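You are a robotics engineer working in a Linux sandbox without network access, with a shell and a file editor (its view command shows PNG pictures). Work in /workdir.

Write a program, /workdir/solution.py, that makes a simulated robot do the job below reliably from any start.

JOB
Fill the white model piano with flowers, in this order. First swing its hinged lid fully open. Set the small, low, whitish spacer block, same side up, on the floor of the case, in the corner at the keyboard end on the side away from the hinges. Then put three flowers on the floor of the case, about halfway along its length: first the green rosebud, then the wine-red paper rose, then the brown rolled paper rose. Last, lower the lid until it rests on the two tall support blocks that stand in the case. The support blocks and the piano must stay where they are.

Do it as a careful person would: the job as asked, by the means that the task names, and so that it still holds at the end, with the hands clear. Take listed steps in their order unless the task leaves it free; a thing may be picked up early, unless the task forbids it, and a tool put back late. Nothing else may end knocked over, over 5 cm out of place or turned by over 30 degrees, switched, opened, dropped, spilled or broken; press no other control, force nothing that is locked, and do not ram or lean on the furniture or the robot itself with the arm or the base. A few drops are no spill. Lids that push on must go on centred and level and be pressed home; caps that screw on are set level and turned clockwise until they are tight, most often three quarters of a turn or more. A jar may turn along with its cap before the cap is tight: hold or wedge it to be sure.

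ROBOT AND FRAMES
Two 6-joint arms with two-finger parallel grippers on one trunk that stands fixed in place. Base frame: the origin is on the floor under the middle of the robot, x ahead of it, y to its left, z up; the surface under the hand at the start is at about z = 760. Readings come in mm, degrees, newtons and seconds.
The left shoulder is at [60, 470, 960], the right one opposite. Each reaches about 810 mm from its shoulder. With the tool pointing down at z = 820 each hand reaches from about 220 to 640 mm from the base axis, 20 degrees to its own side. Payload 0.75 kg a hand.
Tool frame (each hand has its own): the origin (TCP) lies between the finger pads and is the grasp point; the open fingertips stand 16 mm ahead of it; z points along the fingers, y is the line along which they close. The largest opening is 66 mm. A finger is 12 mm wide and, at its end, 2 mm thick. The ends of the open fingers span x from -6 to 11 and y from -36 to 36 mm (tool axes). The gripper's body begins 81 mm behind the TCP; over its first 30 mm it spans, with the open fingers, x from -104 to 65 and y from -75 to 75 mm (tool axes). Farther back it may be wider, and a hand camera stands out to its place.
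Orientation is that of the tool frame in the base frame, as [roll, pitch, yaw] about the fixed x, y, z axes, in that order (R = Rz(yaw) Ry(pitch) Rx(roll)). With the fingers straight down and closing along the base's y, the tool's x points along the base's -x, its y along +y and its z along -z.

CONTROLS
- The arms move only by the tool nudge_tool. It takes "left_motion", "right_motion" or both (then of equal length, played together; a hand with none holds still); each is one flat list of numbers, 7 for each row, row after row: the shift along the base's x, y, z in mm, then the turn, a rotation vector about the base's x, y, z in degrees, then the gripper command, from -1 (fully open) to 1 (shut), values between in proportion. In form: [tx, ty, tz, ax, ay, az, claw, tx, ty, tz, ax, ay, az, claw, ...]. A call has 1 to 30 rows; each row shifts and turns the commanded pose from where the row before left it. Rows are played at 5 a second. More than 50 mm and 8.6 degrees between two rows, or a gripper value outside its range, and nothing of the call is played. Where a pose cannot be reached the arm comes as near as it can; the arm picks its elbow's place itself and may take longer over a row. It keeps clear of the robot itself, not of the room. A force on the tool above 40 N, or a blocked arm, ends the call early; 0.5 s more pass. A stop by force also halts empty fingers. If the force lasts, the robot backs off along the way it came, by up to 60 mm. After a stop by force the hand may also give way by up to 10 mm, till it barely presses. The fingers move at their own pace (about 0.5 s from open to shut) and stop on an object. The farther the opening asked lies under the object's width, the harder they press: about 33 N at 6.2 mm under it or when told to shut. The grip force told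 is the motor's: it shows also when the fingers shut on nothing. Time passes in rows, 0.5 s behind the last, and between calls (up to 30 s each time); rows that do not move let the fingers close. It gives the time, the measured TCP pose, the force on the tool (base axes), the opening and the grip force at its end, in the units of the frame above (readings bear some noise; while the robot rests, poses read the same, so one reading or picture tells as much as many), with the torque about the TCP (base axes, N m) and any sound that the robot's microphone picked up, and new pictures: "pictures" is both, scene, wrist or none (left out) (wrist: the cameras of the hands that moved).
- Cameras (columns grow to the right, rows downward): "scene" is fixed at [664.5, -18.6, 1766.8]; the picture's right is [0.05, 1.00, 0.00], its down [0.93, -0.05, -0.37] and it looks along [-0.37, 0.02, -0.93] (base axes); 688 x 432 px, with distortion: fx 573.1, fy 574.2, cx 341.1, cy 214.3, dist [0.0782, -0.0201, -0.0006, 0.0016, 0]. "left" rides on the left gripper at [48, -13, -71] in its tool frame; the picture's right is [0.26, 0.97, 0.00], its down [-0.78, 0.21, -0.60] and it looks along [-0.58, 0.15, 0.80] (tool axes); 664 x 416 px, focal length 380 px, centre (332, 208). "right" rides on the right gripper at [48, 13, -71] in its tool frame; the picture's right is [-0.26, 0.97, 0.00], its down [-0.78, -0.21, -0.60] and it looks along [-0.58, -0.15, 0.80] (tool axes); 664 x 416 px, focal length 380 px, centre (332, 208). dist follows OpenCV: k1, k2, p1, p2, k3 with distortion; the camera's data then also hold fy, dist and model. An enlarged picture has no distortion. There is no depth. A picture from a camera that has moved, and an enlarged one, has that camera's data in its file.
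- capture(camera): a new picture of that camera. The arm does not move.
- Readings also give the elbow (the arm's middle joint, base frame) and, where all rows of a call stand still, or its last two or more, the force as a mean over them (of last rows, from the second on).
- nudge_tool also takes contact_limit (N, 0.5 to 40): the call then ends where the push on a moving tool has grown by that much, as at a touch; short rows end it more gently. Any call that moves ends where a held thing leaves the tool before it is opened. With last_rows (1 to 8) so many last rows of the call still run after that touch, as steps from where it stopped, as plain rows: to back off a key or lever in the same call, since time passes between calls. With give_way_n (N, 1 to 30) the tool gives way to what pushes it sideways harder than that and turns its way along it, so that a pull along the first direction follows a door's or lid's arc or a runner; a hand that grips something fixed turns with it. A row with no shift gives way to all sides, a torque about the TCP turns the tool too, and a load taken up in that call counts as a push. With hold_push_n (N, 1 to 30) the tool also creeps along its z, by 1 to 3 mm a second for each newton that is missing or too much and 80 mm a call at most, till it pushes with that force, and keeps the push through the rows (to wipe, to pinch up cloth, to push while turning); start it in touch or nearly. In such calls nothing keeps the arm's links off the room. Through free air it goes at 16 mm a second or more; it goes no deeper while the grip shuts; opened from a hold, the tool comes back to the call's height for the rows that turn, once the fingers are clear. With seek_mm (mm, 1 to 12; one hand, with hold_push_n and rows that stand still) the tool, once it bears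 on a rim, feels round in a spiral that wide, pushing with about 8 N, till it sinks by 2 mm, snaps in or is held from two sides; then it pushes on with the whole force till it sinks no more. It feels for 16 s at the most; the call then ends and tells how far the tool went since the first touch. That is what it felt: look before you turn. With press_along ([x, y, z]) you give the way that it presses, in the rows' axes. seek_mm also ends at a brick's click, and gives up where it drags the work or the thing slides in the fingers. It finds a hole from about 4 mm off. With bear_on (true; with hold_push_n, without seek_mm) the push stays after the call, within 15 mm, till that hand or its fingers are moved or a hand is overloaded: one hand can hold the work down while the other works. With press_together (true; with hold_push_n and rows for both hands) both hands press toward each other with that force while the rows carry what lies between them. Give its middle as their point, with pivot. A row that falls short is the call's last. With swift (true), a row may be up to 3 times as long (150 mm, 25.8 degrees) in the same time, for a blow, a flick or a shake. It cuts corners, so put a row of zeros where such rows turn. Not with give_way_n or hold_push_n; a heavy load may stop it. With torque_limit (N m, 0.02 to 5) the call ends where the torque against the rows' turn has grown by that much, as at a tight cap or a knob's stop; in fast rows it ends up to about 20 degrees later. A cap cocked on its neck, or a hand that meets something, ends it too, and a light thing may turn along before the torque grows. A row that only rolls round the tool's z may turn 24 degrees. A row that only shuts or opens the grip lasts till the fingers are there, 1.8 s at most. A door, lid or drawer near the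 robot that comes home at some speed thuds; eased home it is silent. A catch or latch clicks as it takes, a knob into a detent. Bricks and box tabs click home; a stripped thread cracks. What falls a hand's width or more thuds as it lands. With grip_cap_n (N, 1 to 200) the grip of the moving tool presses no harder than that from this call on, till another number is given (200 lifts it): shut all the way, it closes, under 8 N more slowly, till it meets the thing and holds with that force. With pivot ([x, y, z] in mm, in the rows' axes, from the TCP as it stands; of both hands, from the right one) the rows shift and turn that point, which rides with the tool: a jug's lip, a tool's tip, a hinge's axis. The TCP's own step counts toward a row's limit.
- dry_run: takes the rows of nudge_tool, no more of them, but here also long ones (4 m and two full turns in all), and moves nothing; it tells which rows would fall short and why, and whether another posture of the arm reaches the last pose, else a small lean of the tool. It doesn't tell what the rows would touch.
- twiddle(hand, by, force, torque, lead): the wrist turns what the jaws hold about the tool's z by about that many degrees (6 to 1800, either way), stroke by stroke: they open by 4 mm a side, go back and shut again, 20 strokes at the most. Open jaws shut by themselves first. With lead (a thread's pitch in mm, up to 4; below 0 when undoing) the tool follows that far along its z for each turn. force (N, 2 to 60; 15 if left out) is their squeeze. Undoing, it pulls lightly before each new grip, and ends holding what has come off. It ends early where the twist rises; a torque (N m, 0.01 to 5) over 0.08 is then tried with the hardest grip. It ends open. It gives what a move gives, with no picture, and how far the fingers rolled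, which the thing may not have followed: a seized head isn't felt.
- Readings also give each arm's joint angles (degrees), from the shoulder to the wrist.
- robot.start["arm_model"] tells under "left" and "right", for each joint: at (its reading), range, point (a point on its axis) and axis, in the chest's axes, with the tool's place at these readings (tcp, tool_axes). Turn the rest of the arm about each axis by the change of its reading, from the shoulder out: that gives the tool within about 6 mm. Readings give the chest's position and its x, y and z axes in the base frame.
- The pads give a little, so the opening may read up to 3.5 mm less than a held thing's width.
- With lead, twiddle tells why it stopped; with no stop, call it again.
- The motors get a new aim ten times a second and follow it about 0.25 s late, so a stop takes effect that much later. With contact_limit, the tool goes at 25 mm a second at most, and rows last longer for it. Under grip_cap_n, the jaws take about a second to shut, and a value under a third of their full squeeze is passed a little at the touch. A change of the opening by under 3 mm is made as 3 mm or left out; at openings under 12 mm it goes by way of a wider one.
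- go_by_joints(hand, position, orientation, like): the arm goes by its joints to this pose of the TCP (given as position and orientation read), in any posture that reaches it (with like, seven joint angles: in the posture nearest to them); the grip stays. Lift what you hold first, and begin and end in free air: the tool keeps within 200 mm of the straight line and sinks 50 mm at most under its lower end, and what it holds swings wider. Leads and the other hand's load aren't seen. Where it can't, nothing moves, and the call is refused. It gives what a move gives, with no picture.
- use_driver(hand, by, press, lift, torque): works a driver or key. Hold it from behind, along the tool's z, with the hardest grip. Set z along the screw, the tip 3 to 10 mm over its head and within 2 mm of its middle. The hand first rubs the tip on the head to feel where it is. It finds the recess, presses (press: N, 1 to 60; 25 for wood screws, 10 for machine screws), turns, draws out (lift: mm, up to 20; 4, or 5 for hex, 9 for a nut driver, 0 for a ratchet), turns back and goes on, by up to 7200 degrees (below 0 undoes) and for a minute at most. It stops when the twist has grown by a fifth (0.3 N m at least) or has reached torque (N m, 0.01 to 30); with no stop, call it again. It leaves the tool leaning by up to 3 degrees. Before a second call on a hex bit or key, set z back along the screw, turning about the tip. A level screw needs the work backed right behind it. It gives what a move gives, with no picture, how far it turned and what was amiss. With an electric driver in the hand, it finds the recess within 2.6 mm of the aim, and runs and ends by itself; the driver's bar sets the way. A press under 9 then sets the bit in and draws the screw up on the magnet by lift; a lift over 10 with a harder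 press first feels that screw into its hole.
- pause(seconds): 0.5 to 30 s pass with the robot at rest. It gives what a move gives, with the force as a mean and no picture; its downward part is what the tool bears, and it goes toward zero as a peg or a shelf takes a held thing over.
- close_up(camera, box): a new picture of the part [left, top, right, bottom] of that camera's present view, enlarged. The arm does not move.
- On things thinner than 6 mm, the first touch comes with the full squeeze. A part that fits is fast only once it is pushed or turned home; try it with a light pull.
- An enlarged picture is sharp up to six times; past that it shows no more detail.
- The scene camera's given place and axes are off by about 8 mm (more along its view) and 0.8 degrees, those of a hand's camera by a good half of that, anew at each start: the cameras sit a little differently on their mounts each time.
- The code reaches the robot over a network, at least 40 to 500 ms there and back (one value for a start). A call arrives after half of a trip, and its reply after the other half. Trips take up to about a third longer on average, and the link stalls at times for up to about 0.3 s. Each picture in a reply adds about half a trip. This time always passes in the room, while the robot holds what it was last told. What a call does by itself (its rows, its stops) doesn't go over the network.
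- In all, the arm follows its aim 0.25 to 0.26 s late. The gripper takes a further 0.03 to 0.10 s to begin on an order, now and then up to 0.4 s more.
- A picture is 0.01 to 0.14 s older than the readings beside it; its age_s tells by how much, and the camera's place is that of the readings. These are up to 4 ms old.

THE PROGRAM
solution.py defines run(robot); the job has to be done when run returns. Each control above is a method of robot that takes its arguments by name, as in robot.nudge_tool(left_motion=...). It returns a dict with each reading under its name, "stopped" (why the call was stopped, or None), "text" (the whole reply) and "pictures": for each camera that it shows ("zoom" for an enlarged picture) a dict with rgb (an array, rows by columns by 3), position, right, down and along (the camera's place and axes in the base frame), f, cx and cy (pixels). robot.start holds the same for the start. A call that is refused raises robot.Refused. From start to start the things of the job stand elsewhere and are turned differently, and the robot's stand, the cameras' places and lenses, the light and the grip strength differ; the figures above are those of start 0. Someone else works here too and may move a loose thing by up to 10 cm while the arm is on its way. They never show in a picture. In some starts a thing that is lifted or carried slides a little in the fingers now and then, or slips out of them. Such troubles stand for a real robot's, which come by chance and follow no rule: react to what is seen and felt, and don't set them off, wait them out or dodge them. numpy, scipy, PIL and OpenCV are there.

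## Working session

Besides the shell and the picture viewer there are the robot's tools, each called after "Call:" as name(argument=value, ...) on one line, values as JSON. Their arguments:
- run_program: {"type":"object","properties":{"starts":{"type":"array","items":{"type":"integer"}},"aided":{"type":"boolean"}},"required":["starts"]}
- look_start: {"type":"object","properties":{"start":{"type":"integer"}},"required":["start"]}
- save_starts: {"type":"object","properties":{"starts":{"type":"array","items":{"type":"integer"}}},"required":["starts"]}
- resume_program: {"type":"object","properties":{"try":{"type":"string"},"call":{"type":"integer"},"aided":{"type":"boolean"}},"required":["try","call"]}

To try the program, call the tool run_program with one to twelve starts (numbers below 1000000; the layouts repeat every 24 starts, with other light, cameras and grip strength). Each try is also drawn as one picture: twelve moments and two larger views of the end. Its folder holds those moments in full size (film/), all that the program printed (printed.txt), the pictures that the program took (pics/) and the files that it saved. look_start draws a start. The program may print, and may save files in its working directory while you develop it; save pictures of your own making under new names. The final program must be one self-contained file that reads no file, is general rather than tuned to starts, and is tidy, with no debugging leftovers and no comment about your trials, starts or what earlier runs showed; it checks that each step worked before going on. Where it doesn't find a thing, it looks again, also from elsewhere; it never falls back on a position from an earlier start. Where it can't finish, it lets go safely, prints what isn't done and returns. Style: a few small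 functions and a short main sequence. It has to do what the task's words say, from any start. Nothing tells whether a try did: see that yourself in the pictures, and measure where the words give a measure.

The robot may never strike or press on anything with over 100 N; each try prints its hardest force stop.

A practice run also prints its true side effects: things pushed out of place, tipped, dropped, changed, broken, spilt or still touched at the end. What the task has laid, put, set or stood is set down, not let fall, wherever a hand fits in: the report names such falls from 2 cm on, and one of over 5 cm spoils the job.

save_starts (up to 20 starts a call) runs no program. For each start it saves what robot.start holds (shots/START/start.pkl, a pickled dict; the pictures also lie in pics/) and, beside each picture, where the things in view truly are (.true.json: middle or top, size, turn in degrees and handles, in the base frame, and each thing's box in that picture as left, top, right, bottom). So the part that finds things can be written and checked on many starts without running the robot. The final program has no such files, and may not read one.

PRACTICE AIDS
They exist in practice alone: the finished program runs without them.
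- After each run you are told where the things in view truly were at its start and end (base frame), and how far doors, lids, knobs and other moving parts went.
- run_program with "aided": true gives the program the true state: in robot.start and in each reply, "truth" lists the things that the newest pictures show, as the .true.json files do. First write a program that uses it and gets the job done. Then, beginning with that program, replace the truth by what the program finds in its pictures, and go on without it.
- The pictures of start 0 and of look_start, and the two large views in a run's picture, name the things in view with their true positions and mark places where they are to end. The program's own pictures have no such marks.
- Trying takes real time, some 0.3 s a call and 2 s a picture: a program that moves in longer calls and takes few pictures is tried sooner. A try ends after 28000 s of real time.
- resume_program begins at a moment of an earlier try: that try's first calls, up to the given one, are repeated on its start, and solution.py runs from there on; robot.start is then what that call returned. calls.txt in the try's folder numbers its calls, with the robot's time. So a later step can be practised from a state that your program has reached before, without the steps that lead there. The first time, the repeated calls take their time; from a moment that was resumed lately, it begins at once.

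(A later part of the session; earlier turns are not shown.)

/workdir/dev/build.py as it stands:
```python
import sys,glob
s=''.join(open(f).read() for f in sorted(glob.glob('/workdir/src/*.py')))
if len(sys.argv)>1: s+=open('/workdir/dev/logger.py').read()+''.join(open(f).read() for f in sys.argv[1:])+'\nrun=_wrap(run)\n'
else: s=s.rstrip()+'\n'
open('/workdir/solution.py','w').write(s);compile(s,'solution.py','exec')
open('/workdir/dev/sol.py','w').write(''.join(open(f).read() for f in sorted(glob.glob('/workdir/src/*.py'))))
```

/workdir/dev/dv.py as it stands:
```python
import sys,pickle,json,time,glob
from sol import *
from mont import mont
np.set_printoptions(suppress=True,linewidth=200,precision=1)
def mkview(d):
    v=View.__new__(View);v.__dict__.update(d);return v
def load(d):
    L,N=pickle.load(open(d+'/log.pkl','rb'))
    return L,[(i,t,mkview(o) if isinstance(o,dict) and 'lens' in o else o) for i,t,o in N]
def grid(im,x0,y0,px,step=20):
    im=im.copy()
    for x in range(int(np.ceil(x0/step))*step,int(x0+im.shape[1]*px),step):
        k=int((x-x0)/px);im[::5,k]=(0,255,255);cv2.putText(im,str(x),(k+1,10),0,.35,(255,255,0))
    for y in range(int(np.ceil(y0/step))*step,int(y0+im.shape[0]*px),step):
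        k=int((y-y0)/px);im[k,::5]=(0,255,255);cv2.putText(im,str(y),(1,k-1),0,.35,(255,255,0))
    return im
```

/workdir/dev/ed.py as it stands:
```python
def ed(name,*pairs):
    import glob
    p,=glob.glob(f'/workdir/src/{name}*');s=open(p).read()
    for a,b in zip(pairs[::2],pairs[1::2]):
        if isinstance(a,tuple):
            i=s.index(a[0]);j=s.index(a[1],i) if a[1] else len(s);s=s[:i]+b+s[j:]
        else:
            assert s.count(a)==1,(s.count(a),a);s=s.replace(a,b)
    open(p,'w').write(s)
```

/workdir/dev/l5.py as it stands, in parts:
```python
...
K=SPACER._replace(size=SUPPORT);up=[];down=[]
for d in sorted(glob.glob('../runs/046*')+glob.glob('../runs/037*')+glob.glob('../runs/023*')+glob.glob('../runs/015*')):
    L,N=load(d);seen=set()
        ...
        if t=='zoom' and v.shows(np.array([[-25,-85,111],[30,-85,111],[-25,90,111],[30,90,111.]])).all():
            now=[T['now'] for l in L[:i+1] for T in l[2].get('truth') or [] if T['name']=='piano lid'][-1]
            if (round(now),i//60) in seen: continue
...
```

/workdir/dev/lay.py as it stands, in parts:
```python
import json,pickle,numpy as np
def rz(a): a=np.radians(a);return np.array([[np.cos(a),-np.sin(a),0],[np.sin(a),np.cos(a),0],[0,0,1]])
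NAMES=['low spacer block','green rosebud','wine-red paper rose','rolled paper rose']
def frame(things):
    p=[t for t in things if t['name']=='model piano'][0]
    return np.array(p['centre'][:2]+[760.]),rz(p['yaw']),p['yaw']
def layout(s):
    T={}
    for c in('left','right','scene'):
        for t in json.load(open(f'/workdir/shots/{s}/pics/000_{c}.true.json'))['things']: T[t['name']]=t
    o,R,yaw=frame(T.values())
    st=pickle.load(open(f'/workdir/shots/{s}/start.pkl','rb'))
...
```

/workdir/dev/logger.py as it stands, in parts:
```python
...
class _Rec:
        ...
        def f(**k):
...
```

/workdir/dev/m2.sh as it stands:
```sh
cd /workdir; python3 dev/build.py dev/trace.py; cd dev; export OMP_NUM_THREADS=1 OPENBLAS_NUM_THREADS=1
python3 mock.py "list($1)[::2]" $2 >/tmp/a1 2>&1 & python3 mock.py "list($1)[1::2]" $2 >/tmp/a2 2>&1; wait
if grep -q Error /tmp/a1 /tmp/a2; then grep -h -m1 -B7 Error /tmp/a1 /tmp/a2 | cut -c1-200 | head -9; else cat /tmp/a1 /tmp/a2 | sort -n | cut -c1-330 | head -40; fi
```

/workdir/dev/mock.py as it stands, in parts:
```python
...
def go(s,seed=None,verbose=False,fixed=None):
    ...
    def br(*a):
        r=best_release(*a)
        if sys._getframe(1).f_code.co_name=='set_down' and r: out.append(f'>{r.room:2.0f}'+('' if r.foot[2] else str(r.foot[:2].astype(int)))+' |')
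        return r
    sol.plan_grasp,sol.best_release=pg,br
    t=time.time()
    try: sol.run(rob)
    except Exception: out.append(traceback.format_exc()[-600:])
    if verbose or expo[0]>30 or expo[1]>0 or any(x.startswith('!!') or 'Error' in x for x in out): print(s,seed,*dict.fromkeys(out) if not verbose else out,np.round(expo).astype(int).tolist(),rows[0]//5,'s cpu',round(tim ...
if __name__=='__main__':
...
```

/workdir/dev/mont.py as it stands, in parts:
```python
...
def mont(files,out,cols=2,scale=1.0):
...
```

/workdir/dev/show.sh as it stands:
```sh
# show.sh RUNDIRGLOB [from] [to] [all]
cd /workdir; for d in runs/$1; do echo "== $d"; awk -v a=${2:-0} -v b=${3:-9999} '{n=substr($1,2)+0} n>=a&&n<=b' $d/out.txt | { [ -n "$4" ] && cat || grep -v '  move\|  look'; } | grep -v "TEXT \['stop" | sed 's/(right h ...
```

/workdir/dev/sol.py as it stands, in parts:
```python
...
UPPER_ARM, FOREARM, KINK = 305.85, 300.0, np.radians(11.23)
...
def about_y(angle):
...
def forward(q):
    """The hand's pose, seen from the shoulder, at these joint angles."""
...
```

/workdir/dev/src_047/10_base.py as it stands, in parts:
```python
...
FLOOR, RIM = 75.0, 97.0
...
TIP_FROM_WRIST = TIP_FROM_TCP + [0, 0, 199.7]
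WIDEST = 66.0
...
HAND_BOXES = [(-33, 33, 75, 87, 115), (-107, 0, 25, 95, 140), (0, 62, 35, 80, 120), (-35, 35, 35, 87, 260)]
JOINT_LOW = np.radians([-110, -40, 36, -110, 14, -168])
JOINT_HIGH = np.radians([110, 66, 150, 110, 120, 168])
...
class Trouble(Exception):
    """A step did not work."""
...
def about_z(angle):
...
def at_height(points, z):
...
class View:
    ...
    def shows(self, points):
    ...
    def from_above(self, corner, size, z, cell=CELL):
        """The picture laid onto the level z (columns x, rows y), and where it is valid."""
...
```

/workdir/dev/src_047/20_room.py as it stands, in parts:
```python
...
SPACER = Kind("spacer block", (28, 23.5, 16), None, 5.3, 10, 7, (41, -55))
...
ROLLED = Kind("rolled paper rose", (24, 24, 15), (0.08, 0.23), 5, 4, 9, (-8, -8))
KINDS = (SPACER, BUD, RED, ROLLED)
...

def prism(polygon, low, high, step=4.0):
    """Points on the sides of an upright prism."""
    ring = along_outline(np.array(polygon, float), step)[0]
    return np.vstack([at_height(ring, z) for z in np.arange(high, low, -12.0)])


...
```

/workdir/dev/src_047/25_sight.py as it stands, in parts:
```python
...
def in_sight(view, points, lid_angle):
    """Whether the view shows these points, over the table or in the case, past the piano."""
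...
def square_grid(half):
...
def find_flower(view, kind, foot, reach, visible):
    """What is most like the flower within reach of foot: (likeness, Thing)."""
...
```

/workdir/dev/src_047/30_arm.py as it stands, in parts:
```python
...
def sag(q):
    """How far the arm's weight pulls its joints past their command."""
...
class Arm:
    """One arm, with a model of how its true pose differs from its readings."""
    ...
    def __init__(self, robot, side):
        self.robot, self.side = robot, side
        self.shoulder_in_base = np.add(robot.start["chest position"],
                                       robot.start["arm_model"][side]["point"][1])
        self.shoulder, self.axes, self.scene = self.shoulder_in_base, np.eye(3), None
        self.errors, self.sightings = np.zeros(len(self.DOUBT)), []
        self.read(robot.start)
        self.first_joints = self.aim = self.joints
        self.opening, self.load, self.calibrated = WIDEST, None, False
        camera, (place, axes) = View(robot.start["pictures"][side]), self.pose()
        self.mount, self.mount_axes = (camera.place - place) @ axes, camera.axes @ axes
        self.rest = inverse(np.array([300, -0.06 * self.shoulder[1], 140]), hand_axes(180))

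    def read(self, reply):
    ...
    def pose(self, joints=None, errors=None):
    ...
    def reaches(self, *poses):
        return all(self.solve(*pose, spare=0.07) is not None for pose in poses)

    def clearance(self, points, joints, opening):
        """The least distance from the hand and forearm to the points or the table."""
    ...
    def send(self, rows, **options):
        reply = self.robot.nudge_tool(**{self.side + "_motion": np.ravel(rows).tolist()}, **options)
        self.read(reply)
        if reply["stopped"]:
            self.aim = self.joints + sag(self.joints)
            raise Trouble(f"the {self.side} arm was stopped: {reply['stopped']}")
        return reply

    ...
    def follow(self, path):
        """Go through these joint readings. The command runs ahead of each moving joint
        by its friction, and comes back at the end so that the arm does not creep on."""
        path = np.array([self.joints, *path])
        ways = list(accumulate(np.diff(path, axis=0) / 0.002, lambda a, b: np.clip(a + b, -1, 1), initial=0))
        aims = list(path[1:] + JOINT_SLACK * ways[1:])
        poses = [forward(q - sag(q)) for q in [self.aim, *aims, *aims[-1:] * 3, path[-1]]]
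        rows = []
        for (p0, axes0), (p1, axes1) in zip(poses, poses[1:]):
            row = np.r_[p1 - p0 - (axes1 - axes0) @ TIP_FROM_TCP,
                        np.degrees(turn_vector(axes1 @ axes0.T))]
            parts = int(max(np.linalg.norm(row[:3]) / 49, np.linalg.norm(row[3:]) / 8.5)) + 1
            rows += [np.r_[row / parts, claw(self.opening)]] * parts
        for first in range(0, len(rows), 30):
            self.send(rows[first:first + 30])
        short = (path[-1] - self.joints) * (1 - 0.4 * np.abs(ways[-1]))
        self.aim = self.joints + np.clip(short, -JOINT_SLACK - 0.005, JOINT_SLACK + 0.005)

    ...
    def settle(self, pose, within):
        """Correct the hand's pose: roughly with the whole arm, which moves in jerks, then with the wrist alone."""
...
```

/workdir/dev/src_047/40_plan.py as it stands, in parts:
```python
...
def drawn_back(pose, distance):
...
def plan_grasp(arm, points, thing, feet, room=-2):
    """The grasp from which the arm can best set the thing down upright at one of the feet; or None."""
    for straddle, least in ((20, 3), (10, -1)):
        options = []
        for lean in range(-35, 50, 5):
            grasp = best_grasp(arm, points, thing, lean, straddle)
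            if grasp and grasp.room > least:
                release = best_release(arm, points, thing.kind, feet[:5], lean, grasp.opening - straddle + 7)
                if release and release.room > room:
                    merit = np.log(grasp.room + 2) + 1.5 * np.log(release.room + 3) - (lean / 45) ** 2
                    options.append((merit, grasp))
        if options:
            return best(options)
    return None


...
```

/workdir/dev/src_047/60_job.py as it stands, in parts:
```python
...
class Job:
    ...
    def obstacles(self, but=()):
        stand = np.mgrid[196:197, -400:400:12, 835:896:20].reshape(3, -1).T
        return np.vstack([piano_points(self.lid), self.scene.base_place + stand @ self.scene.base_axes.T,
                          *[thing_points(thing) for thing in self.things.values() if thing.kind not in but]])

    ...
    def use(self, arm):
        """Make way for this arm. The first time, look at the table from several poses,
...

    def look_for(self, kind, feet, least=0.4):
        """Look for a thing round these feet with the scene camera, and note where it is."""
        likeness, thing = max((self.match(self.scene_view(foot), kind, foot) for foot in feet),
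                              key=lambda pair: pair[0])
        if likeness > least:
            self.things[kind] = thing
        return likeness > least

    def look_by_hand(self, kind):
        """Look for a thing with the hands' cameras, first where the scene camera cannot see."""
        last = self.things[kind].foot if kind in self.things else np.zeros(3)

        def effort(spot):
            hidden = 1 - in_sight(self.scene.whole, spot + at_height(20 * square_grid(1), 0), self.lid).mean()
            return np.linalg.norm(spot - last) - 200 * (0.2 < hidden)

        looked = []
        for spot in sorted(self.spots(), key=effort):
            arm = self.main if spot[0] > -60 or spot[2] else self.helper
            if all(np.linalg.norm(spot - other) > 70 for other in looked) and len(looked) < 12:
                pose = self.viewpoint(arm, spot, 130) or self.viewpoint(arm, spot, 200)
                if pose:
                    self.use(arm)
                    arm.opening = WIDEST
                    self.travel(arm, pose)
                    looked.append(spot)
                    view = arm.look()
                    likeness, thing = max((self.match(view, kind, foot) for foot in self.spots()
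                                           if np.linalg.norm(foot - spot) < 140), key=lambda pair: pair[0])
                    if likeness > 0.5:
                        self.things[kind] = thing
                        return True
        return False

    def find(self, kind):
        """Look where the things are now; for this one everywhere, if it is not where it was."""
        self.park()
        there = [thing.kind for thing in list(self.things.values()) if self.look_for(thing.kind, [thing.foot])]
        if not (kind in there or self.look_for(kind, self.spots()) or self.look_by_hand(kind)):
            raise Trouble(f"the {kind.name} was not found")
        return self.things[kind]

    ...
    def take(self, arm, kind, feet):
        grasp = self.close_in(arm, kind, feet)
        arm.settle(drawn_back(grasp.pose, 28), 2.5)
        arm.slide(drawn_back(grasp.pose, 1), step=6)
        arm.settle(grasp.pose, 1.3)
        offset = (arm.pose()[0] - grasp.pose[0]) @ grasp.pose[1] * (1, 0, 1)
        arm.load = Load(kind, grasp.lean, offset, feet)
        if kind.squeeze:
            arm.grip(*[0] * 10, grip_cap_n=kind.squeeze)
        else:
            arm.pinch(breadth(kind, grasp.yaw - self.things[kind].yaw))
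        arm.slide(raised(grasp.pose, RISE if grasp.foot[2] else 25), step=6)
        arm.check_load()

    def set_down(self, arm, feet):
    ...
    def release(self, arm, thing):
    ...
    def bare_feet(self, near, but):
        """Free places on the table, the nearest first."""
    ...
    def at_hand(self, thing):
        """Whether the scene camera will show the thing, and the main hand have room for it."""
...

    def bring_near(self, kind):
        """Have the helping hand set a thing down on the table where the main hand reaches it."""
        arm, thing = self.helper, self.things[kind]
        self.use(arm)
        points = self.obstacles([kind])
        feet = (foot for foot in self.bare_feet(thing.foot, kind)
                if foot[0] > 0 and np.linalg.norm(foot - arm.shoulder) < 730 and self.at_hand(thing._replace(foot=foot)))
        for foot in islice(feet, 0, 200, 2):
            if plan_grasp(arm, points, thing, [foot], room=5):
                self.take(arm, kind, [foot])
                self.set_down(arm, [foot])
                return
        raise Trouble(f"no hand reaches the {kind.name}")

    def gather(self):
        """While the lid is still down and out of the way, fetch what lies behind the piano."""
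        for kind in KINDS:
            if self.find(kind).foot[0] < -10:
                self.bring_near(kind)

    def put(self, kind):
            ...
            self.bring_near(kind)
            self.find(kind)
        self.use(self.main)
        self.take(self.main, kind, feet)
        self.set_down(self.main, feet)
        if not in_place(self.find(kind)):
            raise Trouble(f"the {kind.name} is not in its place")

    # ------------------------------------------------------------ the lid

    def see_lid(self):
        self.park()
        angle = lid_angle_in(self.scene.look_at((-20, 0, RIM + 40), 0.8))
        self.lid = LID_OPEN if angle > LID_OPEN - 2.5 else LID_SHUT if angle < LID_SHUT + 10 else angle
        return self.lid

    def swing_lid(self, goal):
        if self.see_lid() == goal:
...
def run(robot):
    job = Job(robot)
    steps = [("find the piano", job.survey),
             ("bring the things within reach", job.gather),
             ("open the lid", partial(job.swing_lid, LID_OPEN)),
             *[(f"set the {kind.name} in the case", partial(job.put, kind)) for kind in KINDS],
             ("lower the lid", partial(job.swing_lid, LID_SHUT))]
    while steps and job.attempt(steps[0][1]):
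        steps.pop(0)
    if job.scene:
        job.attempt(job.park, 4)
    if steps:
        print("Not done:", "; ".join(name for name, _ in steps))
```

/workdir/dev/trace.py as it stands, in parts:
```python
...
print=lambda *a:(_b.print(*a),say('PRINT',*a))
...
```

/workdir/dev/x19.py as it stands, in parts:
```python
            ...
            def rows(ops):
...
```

```bash
cd /workdir/dev && for s in 61 29 41; do echo == $s; grep -B3 -A8 'PRINT Trouble: the right arm was stopped' ../runs/047_start$s/out.txt | grep -v TEXT | sed 's/  */ /g' | cut -c1-135; done; N=22 bash show.sh 047_start56 0 70
```

```text
== 61
[106] move right 1 to [122.5 -30.8 29.2] err [0.2 0.4 0.1] q [ 38. 25. 116. 51. 24. 102.] F [0.5, -1.6, 0.2] w 50.1
[107] move right 5 to [110.4 -36.6 6.1] err [-0.1 -2. -1.8] q [ 39. 30. 113. 55. 23. 100.] F [-0.8, 1.0, -1.8] w 50.1
[108] move right 1 to [109.5 -37.1 4.3] err [-0.7 0. 0.7] q [ 39. 30. 113. 55. 22. 100.] F [-2.3, -2.1, -0.9] w 50.1
[118] PRINT Trouble: the right arm was stopped: stopped in row 1 (right hand): the held thing left the tool; the commanded pose is now 
[119] look right True cam surprise [ 0. 0.5 -0.2] tip [108.1 -37.8 6.1] moved [ 0.1 0.2 -0.1] res [ 0. -0.2 0.2]
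[119] best_release right wine-r -30 36.20 -> [-35. 22. 75.] yaw -135 lean -30 open 36 room 4.8 (0s)
[120] move right 9 to [122. 0. 114.2] err [-2.4 0.3 7.8] q [28. 28. 89. 32. 72. 76.] F [-11.0, -5.9, -4.2] w 27.2
[121] look right True cam surprise [ 0.2 0.3 -0.1] tip [119.3 0.3 122.2] moved [ 0. 0. -0.2] res [-0. -0.1 0.1]
[122] look right True cam surprise [ 0.1 0.3 -0.1] tip [119. 0.5 122.4] moved [ 0. 0.1 -0.1] res [-0. -0.2 0.1]
[123] move right 6 to [-38.6 18.4 114.2] err [-4.8 1.6 4.4] q [ 32. 50. 48. 26. 70. 117.] F [7.6, 5.2, 0.9] w 27.2
[124] look right False cam surprise [0. 0. 0.] tip [-43.4 19.9 118.5] moved [0. 0. 0.] res [0. 0. 0.]
[125] look right False cam surprise [0. 0. 0.] tip [-43.3 19.8 118.5] moved [0. 0. 0.] res [0. 0. 0.]
== 29
[109] move right 2 to [125. -4.7 28.4] err [ 1.1 0.7 -0.7] q [ 49. 29. 109. -57. 21. 89.] F [-1.6, -2.3, -1.8] w 49.3
[110] move right 5 to [111.2 2.5 6.2] err [ 1.2 0.8 -1.5] q [ 48. 34. 106. -60. 20. 92.] F [-1.2, 1.2, 0.4] w 49.3
[111] move right 1 to [110.8 2.7 5.5] err [0.2 0.7 0.1] q [ 48. 34. 106. -61. 19. 93.] F [-0.9, -0.6, 0.6] w 49.3
[120] PRINT Trouble: the right arm was stopped: stopped in row 3 (right hand): the held thing left the tool; the commanded pose is now 
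[121] look right True cam surprise [ 0.2 -0.2 0.1] tip [109.9 2.8 6.1] moved [ 0. -0.1 -0.2] res [-0.1 0.1 -0. ]
[121] best_release right wine-r 35 35.20 -> [-35. 22. 75.] yaw 30 lean 35 open 35 room -0.7 (0s)
[122] move right 22 to [122. -0. 114.4] err [-4.5 0.2 8.1] q [ 27. 30. 86. 43. 63. -92.] F [5.5, 3.2, -0.6] w 26.2
[123] look right True cam surprise [ 0.2 -0.3 0.9] tip [117.8 0.4 123. ] moved [0.1 0.3 0.5] res [-0.1 0.1 -0.4]
[124] look right True cam surprise [-0.1 0.3 0. ] tip [117.7 0.4 122.8] moved [-0.1 -0. -0.2] res [ 0. -0.1 -0.2]
[125] move right 6 to [-40.2 19. 114.4] err [-2.5 0.6 9. ] q [ 33. 53. 43. 29. 58. -45.] F [-24.6, -15.4, -3.5] w 26.2
[126] look right False cam surprise [0. 0. 0.] tip [-42.8 19.6 123.5] moved [0. 0. 0.] res [0. 0. 0.]
[127] look right False cam surprise [0. 0. 0.] tip [-42.8 19.6 123.6] moved [0. 0. 0.] res [0. 0. 0.]
== 41
[96] match wine-r -> 0.96 [122.7 0.5 0. ] -27 TRUE [120.9 -0.7 14. ] tilt 0 (0s)
[97] move right 2 to [129.5 -2.8 29.4] err [-0.2 -0.4 -0.2] q [ 47. 23. 118. -48. 22. 72.] F [-1.3, -0.4, -2.5] w 51.0
[98] move right 5 to [117.5 3.5 6.1] err [ 0. 0.6 -0.2] q [ 46. 28. 115. -53. 20. 77.] F [0.4, -1.4, -1.2] w 51.0
[120] PRINT Trouble: the right arm was stopped: stopped in row 1 (right hand): the held thing left the tool; the commanded pose is now 
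[121] look right True cam surprise [ 0.3 -0.1 0.4] tip [116.4 3.5 7.2] moved [ 0.2 0. -0. ] res [-0.1 0. -0.3]
[121] best_release right wine-r 30 34.50 -> [-35. 22. 75.] yaw 45 lean 30 open 34 room 4.9 (0s)
[122] move right 25 to [122. 0. 114.2] err [-3.9 0.4 8.4] q [ 27. 27. 89. 36. 72. -110.] F [-2.9, -1.2, -2.3] w 25.5
[123] look right True cam surprise [ 0.5 0.3 -0.7] tip [118.3 0.6 122.4] moved [ 0.2 0.2 -0.4] res [-0.1 -0. 0.3]
[124] look right True cam surprise [ 0. -0.1 -0.3] tip [118.2 0.8 122.6] moved [-0. -0.1 -0. ] res [-0.1 0. 0.3]
[125] move right 6 to [-38.6 18.4 114.2] err [-3.1 0.6 5.6] q [ 31. 49. 49. 31. 70. -70.] F [-19.3, -10.0, -2.5] w 25.5
[126] look right False cam surprise [0. 0. 0.] tip [-41.9 19. 120. ] moved [0. 0. 0.] res [0. 0. 0.]
[127] look right False cam surprise [0. 0. 0.] tip [-42. 19.1 120.3] moved [0. 0. 0.] res [0. 0. 0.]
== runs/047_start56
[17] survey -> None (12s)
[17] find spacer -> [138. 47.6 0. ] 108 T [138.6 48.1 8. ] tilt 0
[17] find green -> [ 116.1 -120.1 0. ] -60 T [ 118.1 -120.9 13. ] tilt 0
[17] find wine-r -> [113.4 -33.7 0. ] 6 T [116. -36.8 14. ] tilt 0
[17] find rolled -> [-231.1 -115.1 0. ] -69 T [-231.2 -115.3 8. ] tilt 0
[21] find_mount left -> True
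[21] plan -> [-231.1 -115.1 0. ] yaw 36 lean -25 open 44 room 18.0
[23] match rolled -> 1.00 [-229.7 -114.6 0. ] -52 T [-231.2 -115.3 8. ] tilt 0
[27] best_release left rolled -25 32.10 -> None
[27] PRINT Trouble: there is no room to set the rolled paper rose down
[27] free_hand right -> None
[27] best_release left rolled -25 32.10 -> None
[27] PRINT Trouble: there is no room to set the rolled paper rose down
[27] free_hand right -> None
[27] best_release left rolled -25 32.10 -> [-210. -90. 0.] yaw 45 lean -25 open 32 room 9.0
[33] free_hand left -> None
[37] find spacer -> [138. 47.6 0. ] 108 T [138.6 48.1 8. ] tilt 0
[37] find green -> [ 116.2 -120.2 0. ] -56 T [ 118.1 -120.9 13. ] tilt 0
[37] find wine-r -> [113.5 -33.8 0. ] 7 T [116. -36.8 14. ] tilt 0
[37] find rolled -> [-210.3 -91.3 0. ] -66 T [-210.7 -91.9 8. ] tilt 0
[37] plan -> [-210.3 -91.3 0. ] yaw 39 lean -35 open 44 room 18.0
```

```bash
cd /workdir/dev && sed -n 78,100p ../runs/047_start62/out.txt | sed 's/  */ /g' | cut -c1-290 | uniq | head -16; cat > f1.py <<'E'
from dv import *
L,N=load('../runs/047_start37');ims=[]
for p in((-117,121,0),(45,-124,0)):
    for i,t,v in [n for n in N if n[1]=='zoom' and n[0]>118 and n[2].shows(np.array(p)+at_height(40*square_grid(1),0)).all()][-1:]:
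        ims.append(v.from_above(np.array(p[:2])-75.,(500,500),0,.3)[0]);print(find_flower(v,ROLLED,np.array(p,float),32,lambda q:in_sight(v,q,96)))
for i,l in enumerate(L):
    for T in l[2].get('truth') or []:
        if T['name']=='rolled paper rose' and T['centre']!=globals().get('c'): c=T['centre'];print(i,c,end=' ')
mont(ims,'../view/a.png',2,1)
E
python3 f1.py | cut -c1-400
```

```text
[88] move right 1 to [130.4 -60. 35.1] err [ 0.6 0. -0.8] q [ 64. 25. 118. -67. 29. -74.] F [0.2, 1.0, 0.4] w 45.8
[89] TEXT ["right hand out of reach, approached as far as the arm can: row 1 (row 1: the arm would meet the robot's body; short by 10.0 mm and 1.0 degrees)"]
[89] move right 6 to [115.2 -49.3 8.5] err [ 15.5 -10.6 26. ] q [ 64. 25. 118. -67. 29. -73.] F [-0.1, -2.9, 2.5] w 45.8
[90] TEXT ["right hand out of reach, approached as far as the arm can: row 1 (row 1: the arm would meet the robot's body; short by 6.0 mm and 0.0 degrees)"]
[90] move right 4 to [114.7 -49. 7.7] err [ 15.9 -11. 26.8] q [ 64. 25. 118. -67. 29. -73.] F [-1.3, -3.6, 2.3] w 45.8
[91] TEXT ["right hand out of reach, approached as far as the arm can: row 1 (row 1: the arm would meet the robot's body; short by 6.0 mm and 0.0 degrees)"]
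[91] move right 4 to [114.7 -49. 7.7] err [ 15.8 -11.1 26.8] q [ 64. 25. 118. -67. 29. -73.] F [-0.9, -3.5, 1.5] w 45.8
[92] TEXT ["right hand out of reach, approached as far as the arm can: row 1 (row 1: the arm would meet the robot's body; short by 7.0 mm and 0.0 degrees)"]
[92] move right 4 to [114.7 -49. 7.7] err [ 15.8 -11.1 26.8] q [ 64. 25. 118. -67. 29. -73.] F [-1.3, -3.0, 1.9] w 45.8
[93] TEXT ["right hand out of reach, approached as far as the arm can: row 1 (row 1: the arm would meet the robot's body; short by 7.0 mm and 0.0 degrees)"]
[93] move right 4 to [114.7 -49. 7.7] err [ 15.8 -11.2 26.8] q [ 64. 25. 118. -67. 29. -73.] F [-1.1, -3.3, 1.8] w 45.8
[94] TEXT ["right hand out of reach, approached as far as the arm can: row 1 (row 1: the arm would meet the robot's body; short by 7.0 mm and 0.0 degrees)"]
[94] move right 4 to [114.7 -49. 7.7] err [ 15.8 -11.2 26.8] q [ 64. 25. 118. -67. 29. -73.] F [-0.5, -2.9, 1.2] w 45.8
[95] TEXT ["right hand out of reach, approached as far as the arm can: row 1 (row 1: the arm would meet the robot's body; short by 7.0 mm and 0.0 degrees)"]
[95] move right 4 to [114.7 -49. 7.7] err [ 15.6 -11.1 26.7] q [ 64. 25. 118. -67. 29. -73.] F [-0.3, -2.8, 2.2] w 45.8
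[95] PRINT Trouble: the right hand does not get to its goal
(np.float64(0.4780851791770359), Thing(kind=Kind(name='rolled paper rose', size=(24, 24, 15), hue=(0.08, 0.23), tips=5, squeeze=4, parting=9, goal=(-8, -8)), foot=array([-117.2,  120.6,    0. ]), yaw=np.float64(86.79046337090482)))
(0.0, None)
0 [484.0, 109.0, 768.0] 26 [483.0, 109.0, 768.0] 27 [482.0, 109.0, 790.0] 28 [417.0, 65.0, 791.0] 30 [356.0, 3.0, 793.0] 31 [355.0, 3.0, 793.0] 32 [315.0, -37.0, 790.0] 33 [315.0, -37.0, 792.0] 34 [314.0, -37.0, 774.0] 35 [314.0, -37.0, 769.0] 36 [314.0, -37.0, 768.0] 75 [368.0, -22.0, 768.0] 
```

View /workdir/view/a.png

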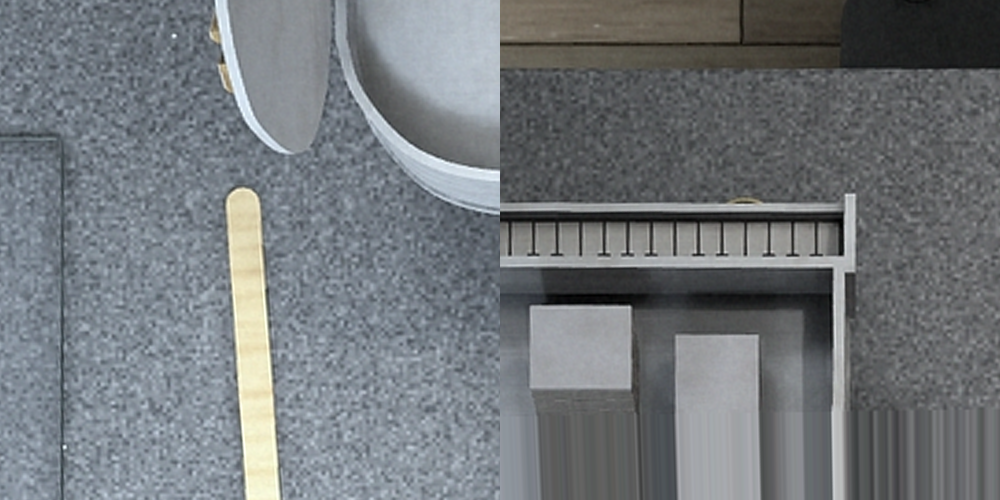

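```bash
cd /workdir/dev; cat > s1.py <<'E'
from dv import *
from types import SimpleNamespace as NS
stand=np.mgrid[196:197, -400:400:4, 835:896:10].reshape(3, -1).T
blocked=[];free=[]
for d in sorted(glob.glob('../runs/0[1-4][0-9]*')):
    if int(d[8:11])<14: continue
    try: L=pickle.load(open(d+'/log.pkl','rb'))[0]
    except Exception: continue
    A={s:Arm(NS(start=L[0][2]),s) for s in('left','right')};seen=set()
    for i,(n,k,r) in enumerate(L):
        if n!='nudge_tool': continue
        for s in A:
            if s+'_motion' in k:
                a=A[s];a.read(r);key=tuple(np.degrees(a.joints).round(0)//3)
                b="robot's body" in r['text']
                if (key,b) in seen: continue
                seen.add((key,b));c=a.clearance(stand,a.joints,a.width);p,ax=a.pose();w=p-ax@TIP_FROM_WRIST
                if b or c<60: (blocked if b else free).append((round(float(c)),d[8:],i,s[0],np.degrees(a.joints).round().astype(int).tolist(),w.round().astype(int).tolist(),a.joints,a.shoulder))
pickle.dump((blocked,free),open('/tmp/guard.pkl','wb'))
for b in sorted(blocked,key=lambda b:b[0]): print('B',*b[:6])
for b in sorted(free,key=lambda b:b[0])[:14]: print('F',*b[:6])
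E
python3 s1.py | head -40
```

```text
Traceback (most recent call last):
  File "/workdir/dev/s1.py", line 9, in <module>
    A={s:Arm(NS(start=L[0][2]),s) for s in('left','right')};seen=set()
         ~~~^^^^^^^^^^^^^^^^^^^^^
  File "/workdir/dev/sol.py", line 634, in __init__
    camera, (place, axes) = View(robot.start["pictures"][side]), self.pose()
                                 ~~~~~~~~~~~~~~~~~~~~~~~^^^^^^
KeyError: 'left'
```

```bash
cd /workdir/dev && cat > f2.py <<'E'
from dv import *
from lay import NAMES
R={k:[] for k in KINDS};F=[]
for d in sorted(glob.glob('../runs/047*')+glob.glob('../runs/037*')+glob.glob('../runs/023*')+glob.glob('../runs/015*')):
    L,N=load(d);P=[t for t in L[0][2]['truth'] if t['name']=='model piano'][0];seen=set()
    for i,t,v in N:
        if t!='zoom' or i<14: continue
        lid=[T['now'] for l in L[:i+1] for T in l[2].get('truth') or [] if T['name']=='piano lid'][-1]
        for T in L[i][2].get('truth') or []:
            if T['name'] in NAMES:
                k=KINDS[NAMES.index(T['name'])];c=(np.array(T['centre'])-[*P['centre'][:2],760])@about_z(np.radians(P['yaw']));f=at_height(c,FLOOR*(c[2]>50))
                key=(k,tuple(c.round()//5),lid>50)
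                if key in seen or not v.shows(f+at_height(35*square_grid(1),0)).all(): continue
                seen.add(key);s,th=(find_block if k is SPACER else find_flower)(v,k,f,12,lambda q:in_sight(v,q,lid))
                R[k].append((round(float(s),2),d[8:11]+d[17:],*c.round().astype(int).tolist()))
    for i,t,v in [n for n in N if n[1]=='zoom' and n[2].shows(np.array((-117,121,0))+at_height(45*square_grid(1),0)).all()][-1:]:
        F.append(round(float(find_flower(v,ROLLED,np.array((-117,121,0.)),32,lambda q:in_sight(v,q,96))[0]),2))
for k in KINDS: print(k.name,len(R[k]),np.median([r[0] for r in R[k]]),*sorted(R[k])[:7])
print(sorted(F)[::-1][:12])
E
python3 f2.py | cut -c1-330
```

```text
spacer block 123 1.54 (0.0, '04728', 42, -56, 83) (0.0, '04729', 40, -55, 83) (0.0, '04741', 43, -54, 83) (0.0, '04742', 37, -56, 83) (0.0, '04753', 40, -55, 83) (0.0, '04756', 40, -54, 83) (0.0, '04761', 42, -55, 83)
green rosebud 128 1.0 (0.0, '03728', 248, 190, -747) (0.0, '03728', 350, 168, 356) (0.0, '04728', -40, -18, 88) (0.0, '04729', -37, -18, 88) (0.0, '04741', -34, -18, 88) (0.0, '04742', -35, -20, 88) (0.0, '04753', -42, -19, 88)
wine-red paper rose 136 0.89 (0.0, '04728', -25, 16, 89) (0.0, '04729', -35, 22, 89) (0.0, '04741', -33, 21, 89) (0.0, '04742', -33, 25, 89) (0.0, '04753', -28, 23, 89) (0.0, '04756', -30, 21, 89) (0.0, '04761', -34, 21, 89)
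rolled paper rose 123 0.99 (0.0, '03762', 57, -253, -750) (0.0, '04728', -4, -11, 83) (0.0, '04729', -4, -4, 83) (0.0, '04737', 45, -124, 8) (0.0, '04741', -1, -6, 83) (0.0, '04742', 1, -11, 83) (0.0, '04753', -3, -7, 83)
[0.48, 0.48, 0.48, 0.48, 0.47, 0.47, 0.47, 0.47, 0.47, 0.47, 0.47, 0.47]
```

```bash
cd /workdir/dev && sed -i "s/^    A={s:Arm/    if 'left' not in (L[0][2].get('pictures') or {}) or 'right' not in L[0][2]['pictures']: continue\n    A={s:Arm/" s1.py && python3 s1.py | head -40; sed -i "s/if key in seen or/if c[2]<0 or c[2]>100 or (c[2]>50 and lid<50) or key in seen or/" f2.py; python3 f2.py | cut -c1-330
```

```text
B -22 018_start10 149 r [72, 32, 103, -39, 38, -101] [192, -68, 974]
B -22 018_start10 153 r [71, 29, 107, -41, 36, -100] [195, -88, 976]
B -22 018_start10 177 r [71, 29, 108, -42, 33, -101] [192, -92, 975]
B -22 018_start10 188 r [71, 35, 96, -36, 41, -104] [209, -48, 973]
B -22 018_start10 202 r [72, 34, 98, -37, 42, -102] [195, -49, 973]
B -22 018_start10 203 r [72, 35, 97, -36, 42, -102] [195, -46, 974]
B -22 018_start10 217 r [71, 36, 94, -36, 42, -104] [211, -41, 973]
B -22 018_start10 252 r [71, 29, 107, -38, 36, -100] [195, -87, 975]
B -22 023_start43 93 r [69, 29, 107, -50, 48, -70] [204, -90, 980]
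B -21 018_start10 130 r [70, 30, 106, -39, 36, -100] [198, -85, 974]
B -21 018_start10 131 r [70, 30, 106, -39, 35, -100] [198, -84, 974]
B -21 018_start10 144 r [71, 32, 103, -39, 39, -100] [196, -70, 973]
B -21 018_start10 146 r [71, 32, 103, -38, 38, -100] [196, -70, 974]
B -21 018_start10 169 r [72, 34, 99, -37, 41, -101] [195, -56, 973]
B -21 018_start10 173 r [73, 34, 98, -38, 39, -102] [191, -52, 975]
B -21 018_start10 185 r [71, 35, 97, -37, 41, -104] [208, -51, 973]
B -21 018_start10 247 r [71, 36, 94, -35, 41, -105] [208, -42, 972]
B -20 018_start10 128 r [70, 30, 106, -40, 38, -100] [197, -85, 974]
B -20 018_start10 137 r [71, 29, 107, -41, 36, -99] [191, -85, 976]
B -20 018_start10 248 r [71, 36, 94, -34, 41, -106] [205, -41, 972]
B -19 018_start10 162 r [71, 32, 101, -39, 37, -102] [202, -66, 975]
B -19 023_start43 96 r [69, 29, 107, -51, 47, -70] [204, -89, 976]
B -16 047_start62 118 r [66, 26, 116, -63, 33, -74] [213, -132, 970]
B -14 047_start62 87 r [65, 25, 118, -66, 30, -74] [216, -143, 969]
B -14 047_start62 103 r [65, 26, 115, -63, 33, -73] [215, -131, 969]
B -13 047_start62 89 r [64, 25, 118, -67, 29, -73] [216, -143, 969]
F -22 018_start10 125 r [72, 25, 107, -37, 40, -103] [187, -88, 1001]
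F -22 018_start10 127 r [71, 28, 107, -39, 38, -100] [193, -88, 983]
F -22 018_start10 150 r [72, 32, 103, -40, 38, -100] [190, -67, 973]
F -22 018_start10 168 r [73, 32, 100, -37, 42, -102] [190, -56, 983]
F -22 018_start10 175 r [73, 34, 98, -38, 39, -101] [191, -50, 974]
F -22 018_start10 179 r [71, 29, 108, -42, 33, -100] [192, -90, 974]
F -22 018_start10 181 r [73, 31, 98, -34, 44, -105] [188, -51, 1000]
F -22 018_start10 183 r [73, 33, 98, -36, 42, -104] [192, -49, 983]
F -22 018_start10 191 r [71, 35, 96, -37, 41, -104] [210, -47, 973]
F -22 018_start10 211 r [71, 32, 97, -34, 45, -106] [201, -50, 998]
F -22 018_start10 216 r [71, 36, 94, -36, 41, -105] [211, -41, 973]
F -22 018_start10 220 r [71, 36, 94, -36, 42, -105] [210, -41, 973]
F -22 018_start10 236 r [70, 30, 107, -40, 38, -100] [197, -86, 975]
F -22 023_start43 94 r [69, 29, 107, -50, 48, -70] [204, -90, 980]
spacer block 115 1.57 (0.48, '02347', 37, -54, 83) (0.76, '03771', 37, -54, 83) (0.94, '0155', 38, -62, 83) (1.09, '02343', 37, -55, 83) (1.15, '0158', 42, -56, 83) (1.16, '02326', 40, -55, 83) (1.17, '01522', 42, -56, 83)
green rosebud 118 1.0 (0.77, '02347', -39, -19, 88) (0.96, '01516', 88, -163, 13) (0.96, '01516', 88, -163, 13) (0.96, '02342', -36, -21, 88) (0.98, '01515', 96, -165, 13) (0.98, '02327', 145, -138, 13) (0.98, '02327', 145, -138, 13)
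wine-red paper rose 128 0.89 (0.39, '0155', 88, -21, 14) (0.57, '03742', 88, -36, 9) (0.68, '03753', -25, 23, 89) (0.74, '0155', 91, -12, 14) (0.77, '0155', -33, 13, 89) (0.79, '02347', 111, -9, 14) (0.79, '02347', 179, 2, 14)
rolled paper rose 114 0.99 (0.0, '04737', 45, -124, 8) (0.54, '04761', -47, -139, 8) (0.68, '02324', -4, -7, 82) (0.81, '04766', -5, -9, 83) (0.83, '02325', -4, -8, 83) (0.83, '04756', -3, -11, 83) (0.84, '02342', -6, -7, 83)
[0.48, 0.48, 0.48, 0.48, 0.47, 0.47, 0.47, 0.47, 0.47, 0.47, 0.47, 0.47]
```

```bash
cd /workdir/dev && python3 - <<'E'
from dv import *
B,F=pickle.load(open('/tmp/guard.pkl','rb'))
for b in B[:1]+B[3:5]+B[8:9]+B[-4:]:
    p,ax=forward(b[6]);p=p+b[7];w=p-ax@TIP_FROM_WRIST;q=b[6]
    el=b[7]+UPPER_ARM*about_z(q[0])@about_y(q[1]+KINK)[:,2]
    print(b[1],'tip',p,'wrist',w,'elbow',el,'x',ax[:,0].round(2).tolist(),'z',ax[:,2].round(2).tolist())
L,N=load('../runs/047_start62');print(L[89][2]['right_position'],L[89][2]['right_orientation'],L[0][2]['chest position'],L[0][2]['arm_model']['right']['point'][1])
W=np.array([f[5] for f in F if f[3]=='r']);print(sorted(W[W[:,2]<975].tolist())[:14])
E
grep "plan_grasp.*green" ../runs/047_start62/out.txt | head -2 | cut -c1-200; sed -n '/def clearance/,/return min/p' sol.py | head -3
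```

```text
018_start10 tip [294.9 -70.1 781.7] wrist [197.4 -85.3 973.5] elbow [ 127.7 -280.6 1190.4] x [0.83, 0.34, 0.43] z [0.44, 0.07, -0.9]
018_start10 tip [288.7 -62.1 785.7] wrist [190.5 -85.  976.5] elbow [ 123.8 -282.  1192.6] x [0.82, 0.35, 0.45] z [0.44, 0.1, -0.89]
018_start10 tip [293.7 -55.  781.9] wrist [195.6 -70.3 973.4] elbow [ 127.  -272.8 1183.9] x [0.83, 0.34, 0.44] z [0.44, 0.07, -0.89]
018_start10 tip [299.1 -40.8 783.8] wrist [201.5 -65.9 974.6] elbow [ 129.7 -271.  1181.4] x [0.82, 0.35, 0.45] z [0.44, 0.11, -0.89]
047_start62 tip [ 341.5 -112.9  796. ] wrist [ 215.8 -142.9  968.7] elbow [ 137.5 -307.3 1207.1] x [0.78, 0.23, 0.59] z [0.57, 0.14, -0.81]
047_start62 tip [ 341.9 -110.6  796.3] wrist [ 216.3 -143.4  968.6] elbow [ 137.8 -307.5 1207.2] x [0.78, 0.23, 0.59] z [0.57, 0.15, -0.81]
047_start62 tip [ 342.2 -109.9  796.2] wrist [ 214.7 -131.5  968.9] elbow [ 137.  -301.6 1203.5] x [0.79, 0.17, 0.59] z [0.58, 0.1, -0.81]
047_start62 tip [ 340.6 -111.3  797.2] wrist [ 213.3 -132.1  970.1] elbow [ 136.  -302.7 1204.5] x [0.79, 0.17, 0.58] z [0.58, 0.09, -0.81]
[330.2, -113.7, 807.3] [179.0, -36.1, 16.3] [0.1, -0.0, 960.0] [60.0, -470.0, 0.0]
[[190, -67, 973], [191, -50, 974], [192, -90, 974], [194, -45, 974], [198, -81, 974], [203, -41, 971], [204, -41, 971], [210, -47, 973], [210, -41, 973], [211, -41, 973], [215, -115, 957], [216, -143, 969], [217, -114, 954], [220, 51, 969]]
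    def clearance(self, points, joints, opening):
        """The least distance from the hand and forearm to the points or the table."""
        place, axes = self.pose(joints)
```

View /workdir/runs/047_start62/film.png

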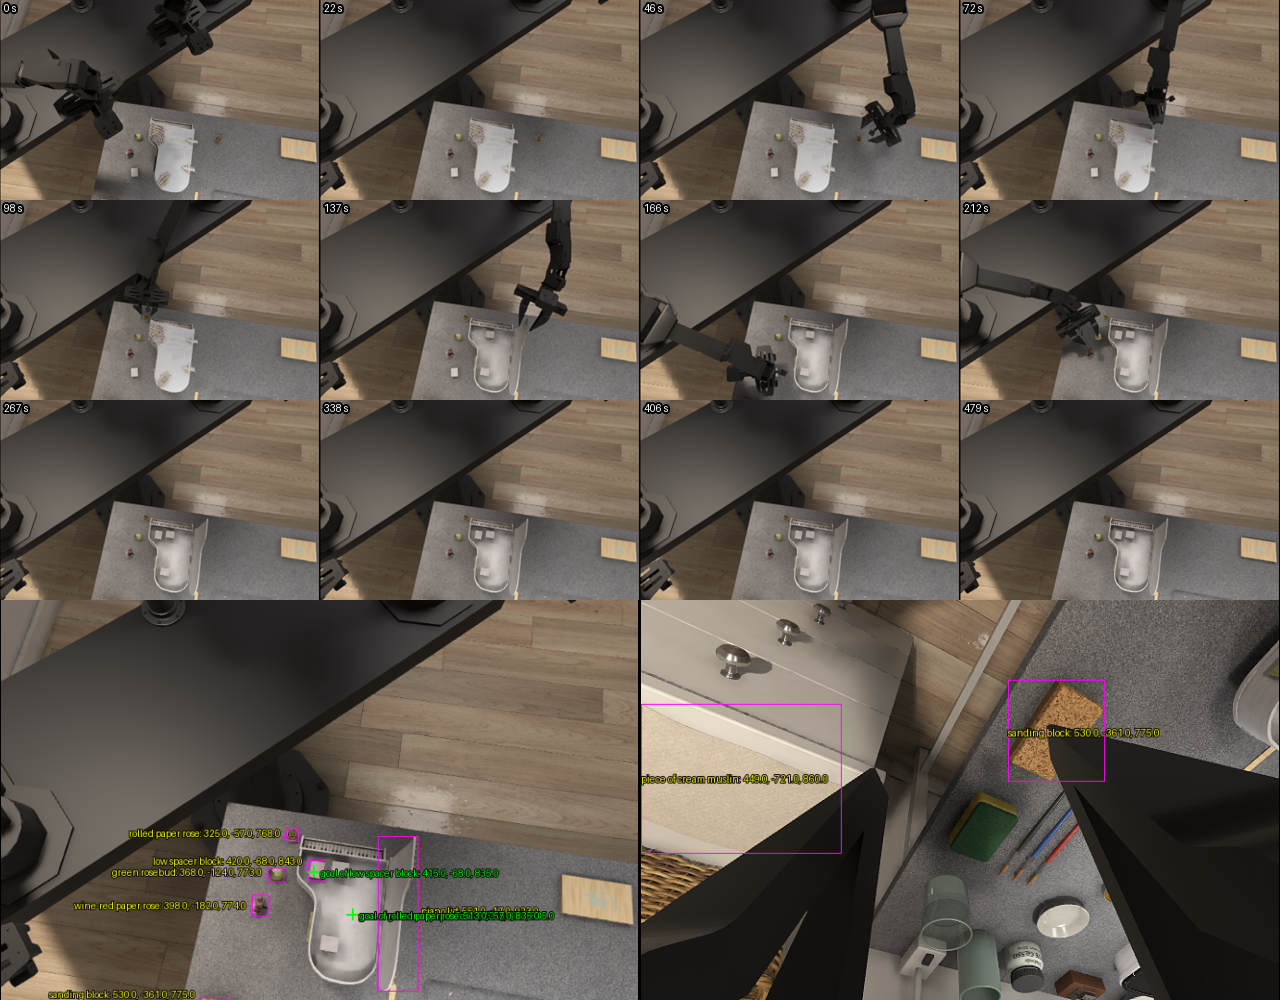

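```bash
cd /workdir/dev && python3 - <<'E'
from ed import ed
ed('10','JOINT_LOW =','''# Points on the front of the robot's stand, in the base frame.
STAND = np.mgrid[194:195, -400:400:12, 835:896:20].reshape(3, -1).T
JOINT_LOW =''')
ed('30','''        """The least distance from the hand and forearm to the points or the table."""
        place, axes = self.pose(joints)
        x, y, back = ((points - place) @ axes).T
''','''        """The least distance from the hand and forearm to the points or the table,
        or to the stand as the robot reckons it from its readings."""
        (place, axes), (read_place, read_axes) = self.pose(joints), forward(joints)
        x, y, back = np.vstack([(points - place) @ axes, (STAND - self.shoulder_in_base - read_place) @ read_axes]).T
''',
'spare=0.07) is not None','spare=0.04 if self.load else 0.07) is not None',
'''        self.read(reply)
        if reply["stopped"]:
            self.aim = self.joints + sag(self.joints)
            raise Trouble(f"the {self.side} arm was stopped: {reply['stopped']}")
''','''        self.read(reply)
        if reply["stopped"]:
            self.aim = self.joints + sag(self.joints) - sag(self.rest)
''',
'''            self.send(rows[first:first + 30])
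''','''            stopped = self.send(rows[first:first + 30])["stopped"]
            if stopped:
                raise Trouble(f"the {self.side} arm was stopped: {stopped}")
''',
'self.opening, self.load, self.calibrated = WIDEST, None, False','self.opening, self.load, self.grasps, self.calibrated = WIDEST, None, [], False')
ed('40','''                    merit = np.log(grasp.room + 2) + 1.5 * np.log(release.room + 3) - (lean / 45) ** 2
                    options.append((merit, grasp))''','''                    merit = np.log(grasp.room + 2) + 1.5 * np.log(release.room + 3) - (lean / 45) ** 2
                    tried = sum(load.kind is thing.kind and abs(load.lean - lean) <= 10 for load in arm.grasps)
                    options.append((merit - 0.3 * tried, grasp))''')
ed('60','''        stand = np.mgrid[196:197, -400:400:12, 835:896:20].reshape(3, -1).T
''','','+ stand @','+ STAND @',
'''        arm.settle(drawn_back(grasp.pose, 28), 2.5)
''','''        arm.grasps.append((kind, grasp.lean))
        arm.settle(drawn_back(grasp.pose, 28), 2.5)
''',
'def look_for(self, kind, feet, least=0.4):','def look_for(self, kind, feet, least=0.55):',
'self.look_for(thing.kind, [thing.foot])]','self.look_for(thing.kind, [thing.foot], 0.4)]',
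'if likeness > 0.5:','if likeness > 0.6:',
'''    # ------------------------------------------------------------ the lid
''','''    def review(self):
        for kind in KINDS:
            self.put(kind)

    # ------------------------------------------------------------ the lid
''',
'''             ("lower the lid"''','''             ("see that all lie in their places", job.review),
             ("lower the lid"''')
ed('40','sum(load.kind is thing.kind and abs(load.lean - lean) <= 10 for load in arm.grasps)','sum(kind is thing.kind and abs(earlier - lean) <= 10 for kind, earlier in arm.grasps)')
E
sed -i 's/if verbose or expo\[0\]>30 or expo\[1\]>0 or any(/if verbose or any(/' mock.py
time bash m2.sh 'range(1000,1096)' | sed 's/HIGH[^e]*e[0-9-]*//g' | cut -c1-250
```

```text
real	3m44.209s
user	7m18.033s
sys	0m0.244s
```

```bash
cd /workdir/dev && time bash m2.sh 'range(24,144)' | sed 's/HIGH[^e]*e[0-9-]*//g' | cut -c1-220
```

```text
0 48 MOVED space [73. 18.] r-15 18 > 9[  20 -150] | !!Trouble: no hand reaches the spacer block !!Not done: set the spacer block in the case; set the green rosebud in the case; set the wine-red paper rose in the case; se
1 73 MOVED rolle [-142.  -28.] !!Trouble: no hand reaches the rolled paper rose !!Not done: bring the things within reach; open the lid; set the spacer block in the case; set the green rosebud in the case; set the wine-r
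2 74 MOVED space [64.  2.] r-15 18 > 9[  60 -150] | !!Trouble: no hand reaches the spacer block !!Not done: set the spacer block in the case; set the green rosebud in the case; set the wine-red paper rose in the case; se
real	6m14.615s
user	11m46.747s
sys	0m0.197s
```

```bash
cd /workdir/dev && python3 - <<'E'
from ed import ed
ed('60',('    def bring_near','    def gather'),
'''    def bring_near(self, kind):
        """Set a thing down anew on the table, where the main hand can take it well."""
        thing, points = self.things[kind], self.obstacles([kind])
        for arm in (self.helper, self.main) if behind(thing.foot) else (self.main, self.helper):
            self.use(arm)
            feet = (foot for foot in self.bare_feet(thing.foot, kind) if foot[0] > 0
                    and np.linalg.norm(foot - arm.shoulder) < 730 and self.at_hand(thing._replace(foot=foot)))
            for foot in islice(feet, 0, 200, 2):
                if plan_grasp(arm, points, thing, [foot], room=5):
                    self.take(arm, kind, [foot])
                    self.set_down(arm, [foot])
                    return
        raise Trouble(f"no hand reaches the {kind.name}")

''',
'if self.find(kind).foot[0] < -10:','if behind(self.find(kind).foot):')
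ed('20','def prism','''def behind(foot):
    """Whether a place on the table lies on the hinges' side of the piano."""
    return foot[0] < -10 and foot[2] == 0


def prism''')
E
bash m2.sh '[48,73,74,5]' v | sed 's/HIGH[^e]*e[0-9-]*//g' | cut -c1-200
```

```text
0 48 MOVED space [73. 18.] r-15 18 > 9[  20 -150] | !!Trouble: no hand reaches the spacer block !!Trouble: no hand reaches the spacer block !!Trouble: no hand reaches the spacer block !!Trouble: no ha
1 73 MOVED rolle [-142.  -28.] !!Trouble: no hand reaches the rolled paper rose !!Trouble: no hand reaches the rolled paper rose !!Trouble: no hand reaches the rolled paper rose !!Trouble: no hand rea
2 74 MOVED space [64.  2.] r-15 18 > 9[  60 -150] | !!Trouble: no hand reaches the spacer block !!Trouble: no hand reaches the spacer block !!Trouble: no hand reaches the spacer block !!Trouble: no ha
5 None r-15 18 > 9[  60 -150] | s 10  9 > 3 | g-35 17 > 7 | w 35 11 > 1 | r 20 16 > 8 | [0, 0, 121] 251 s cpu 3
```

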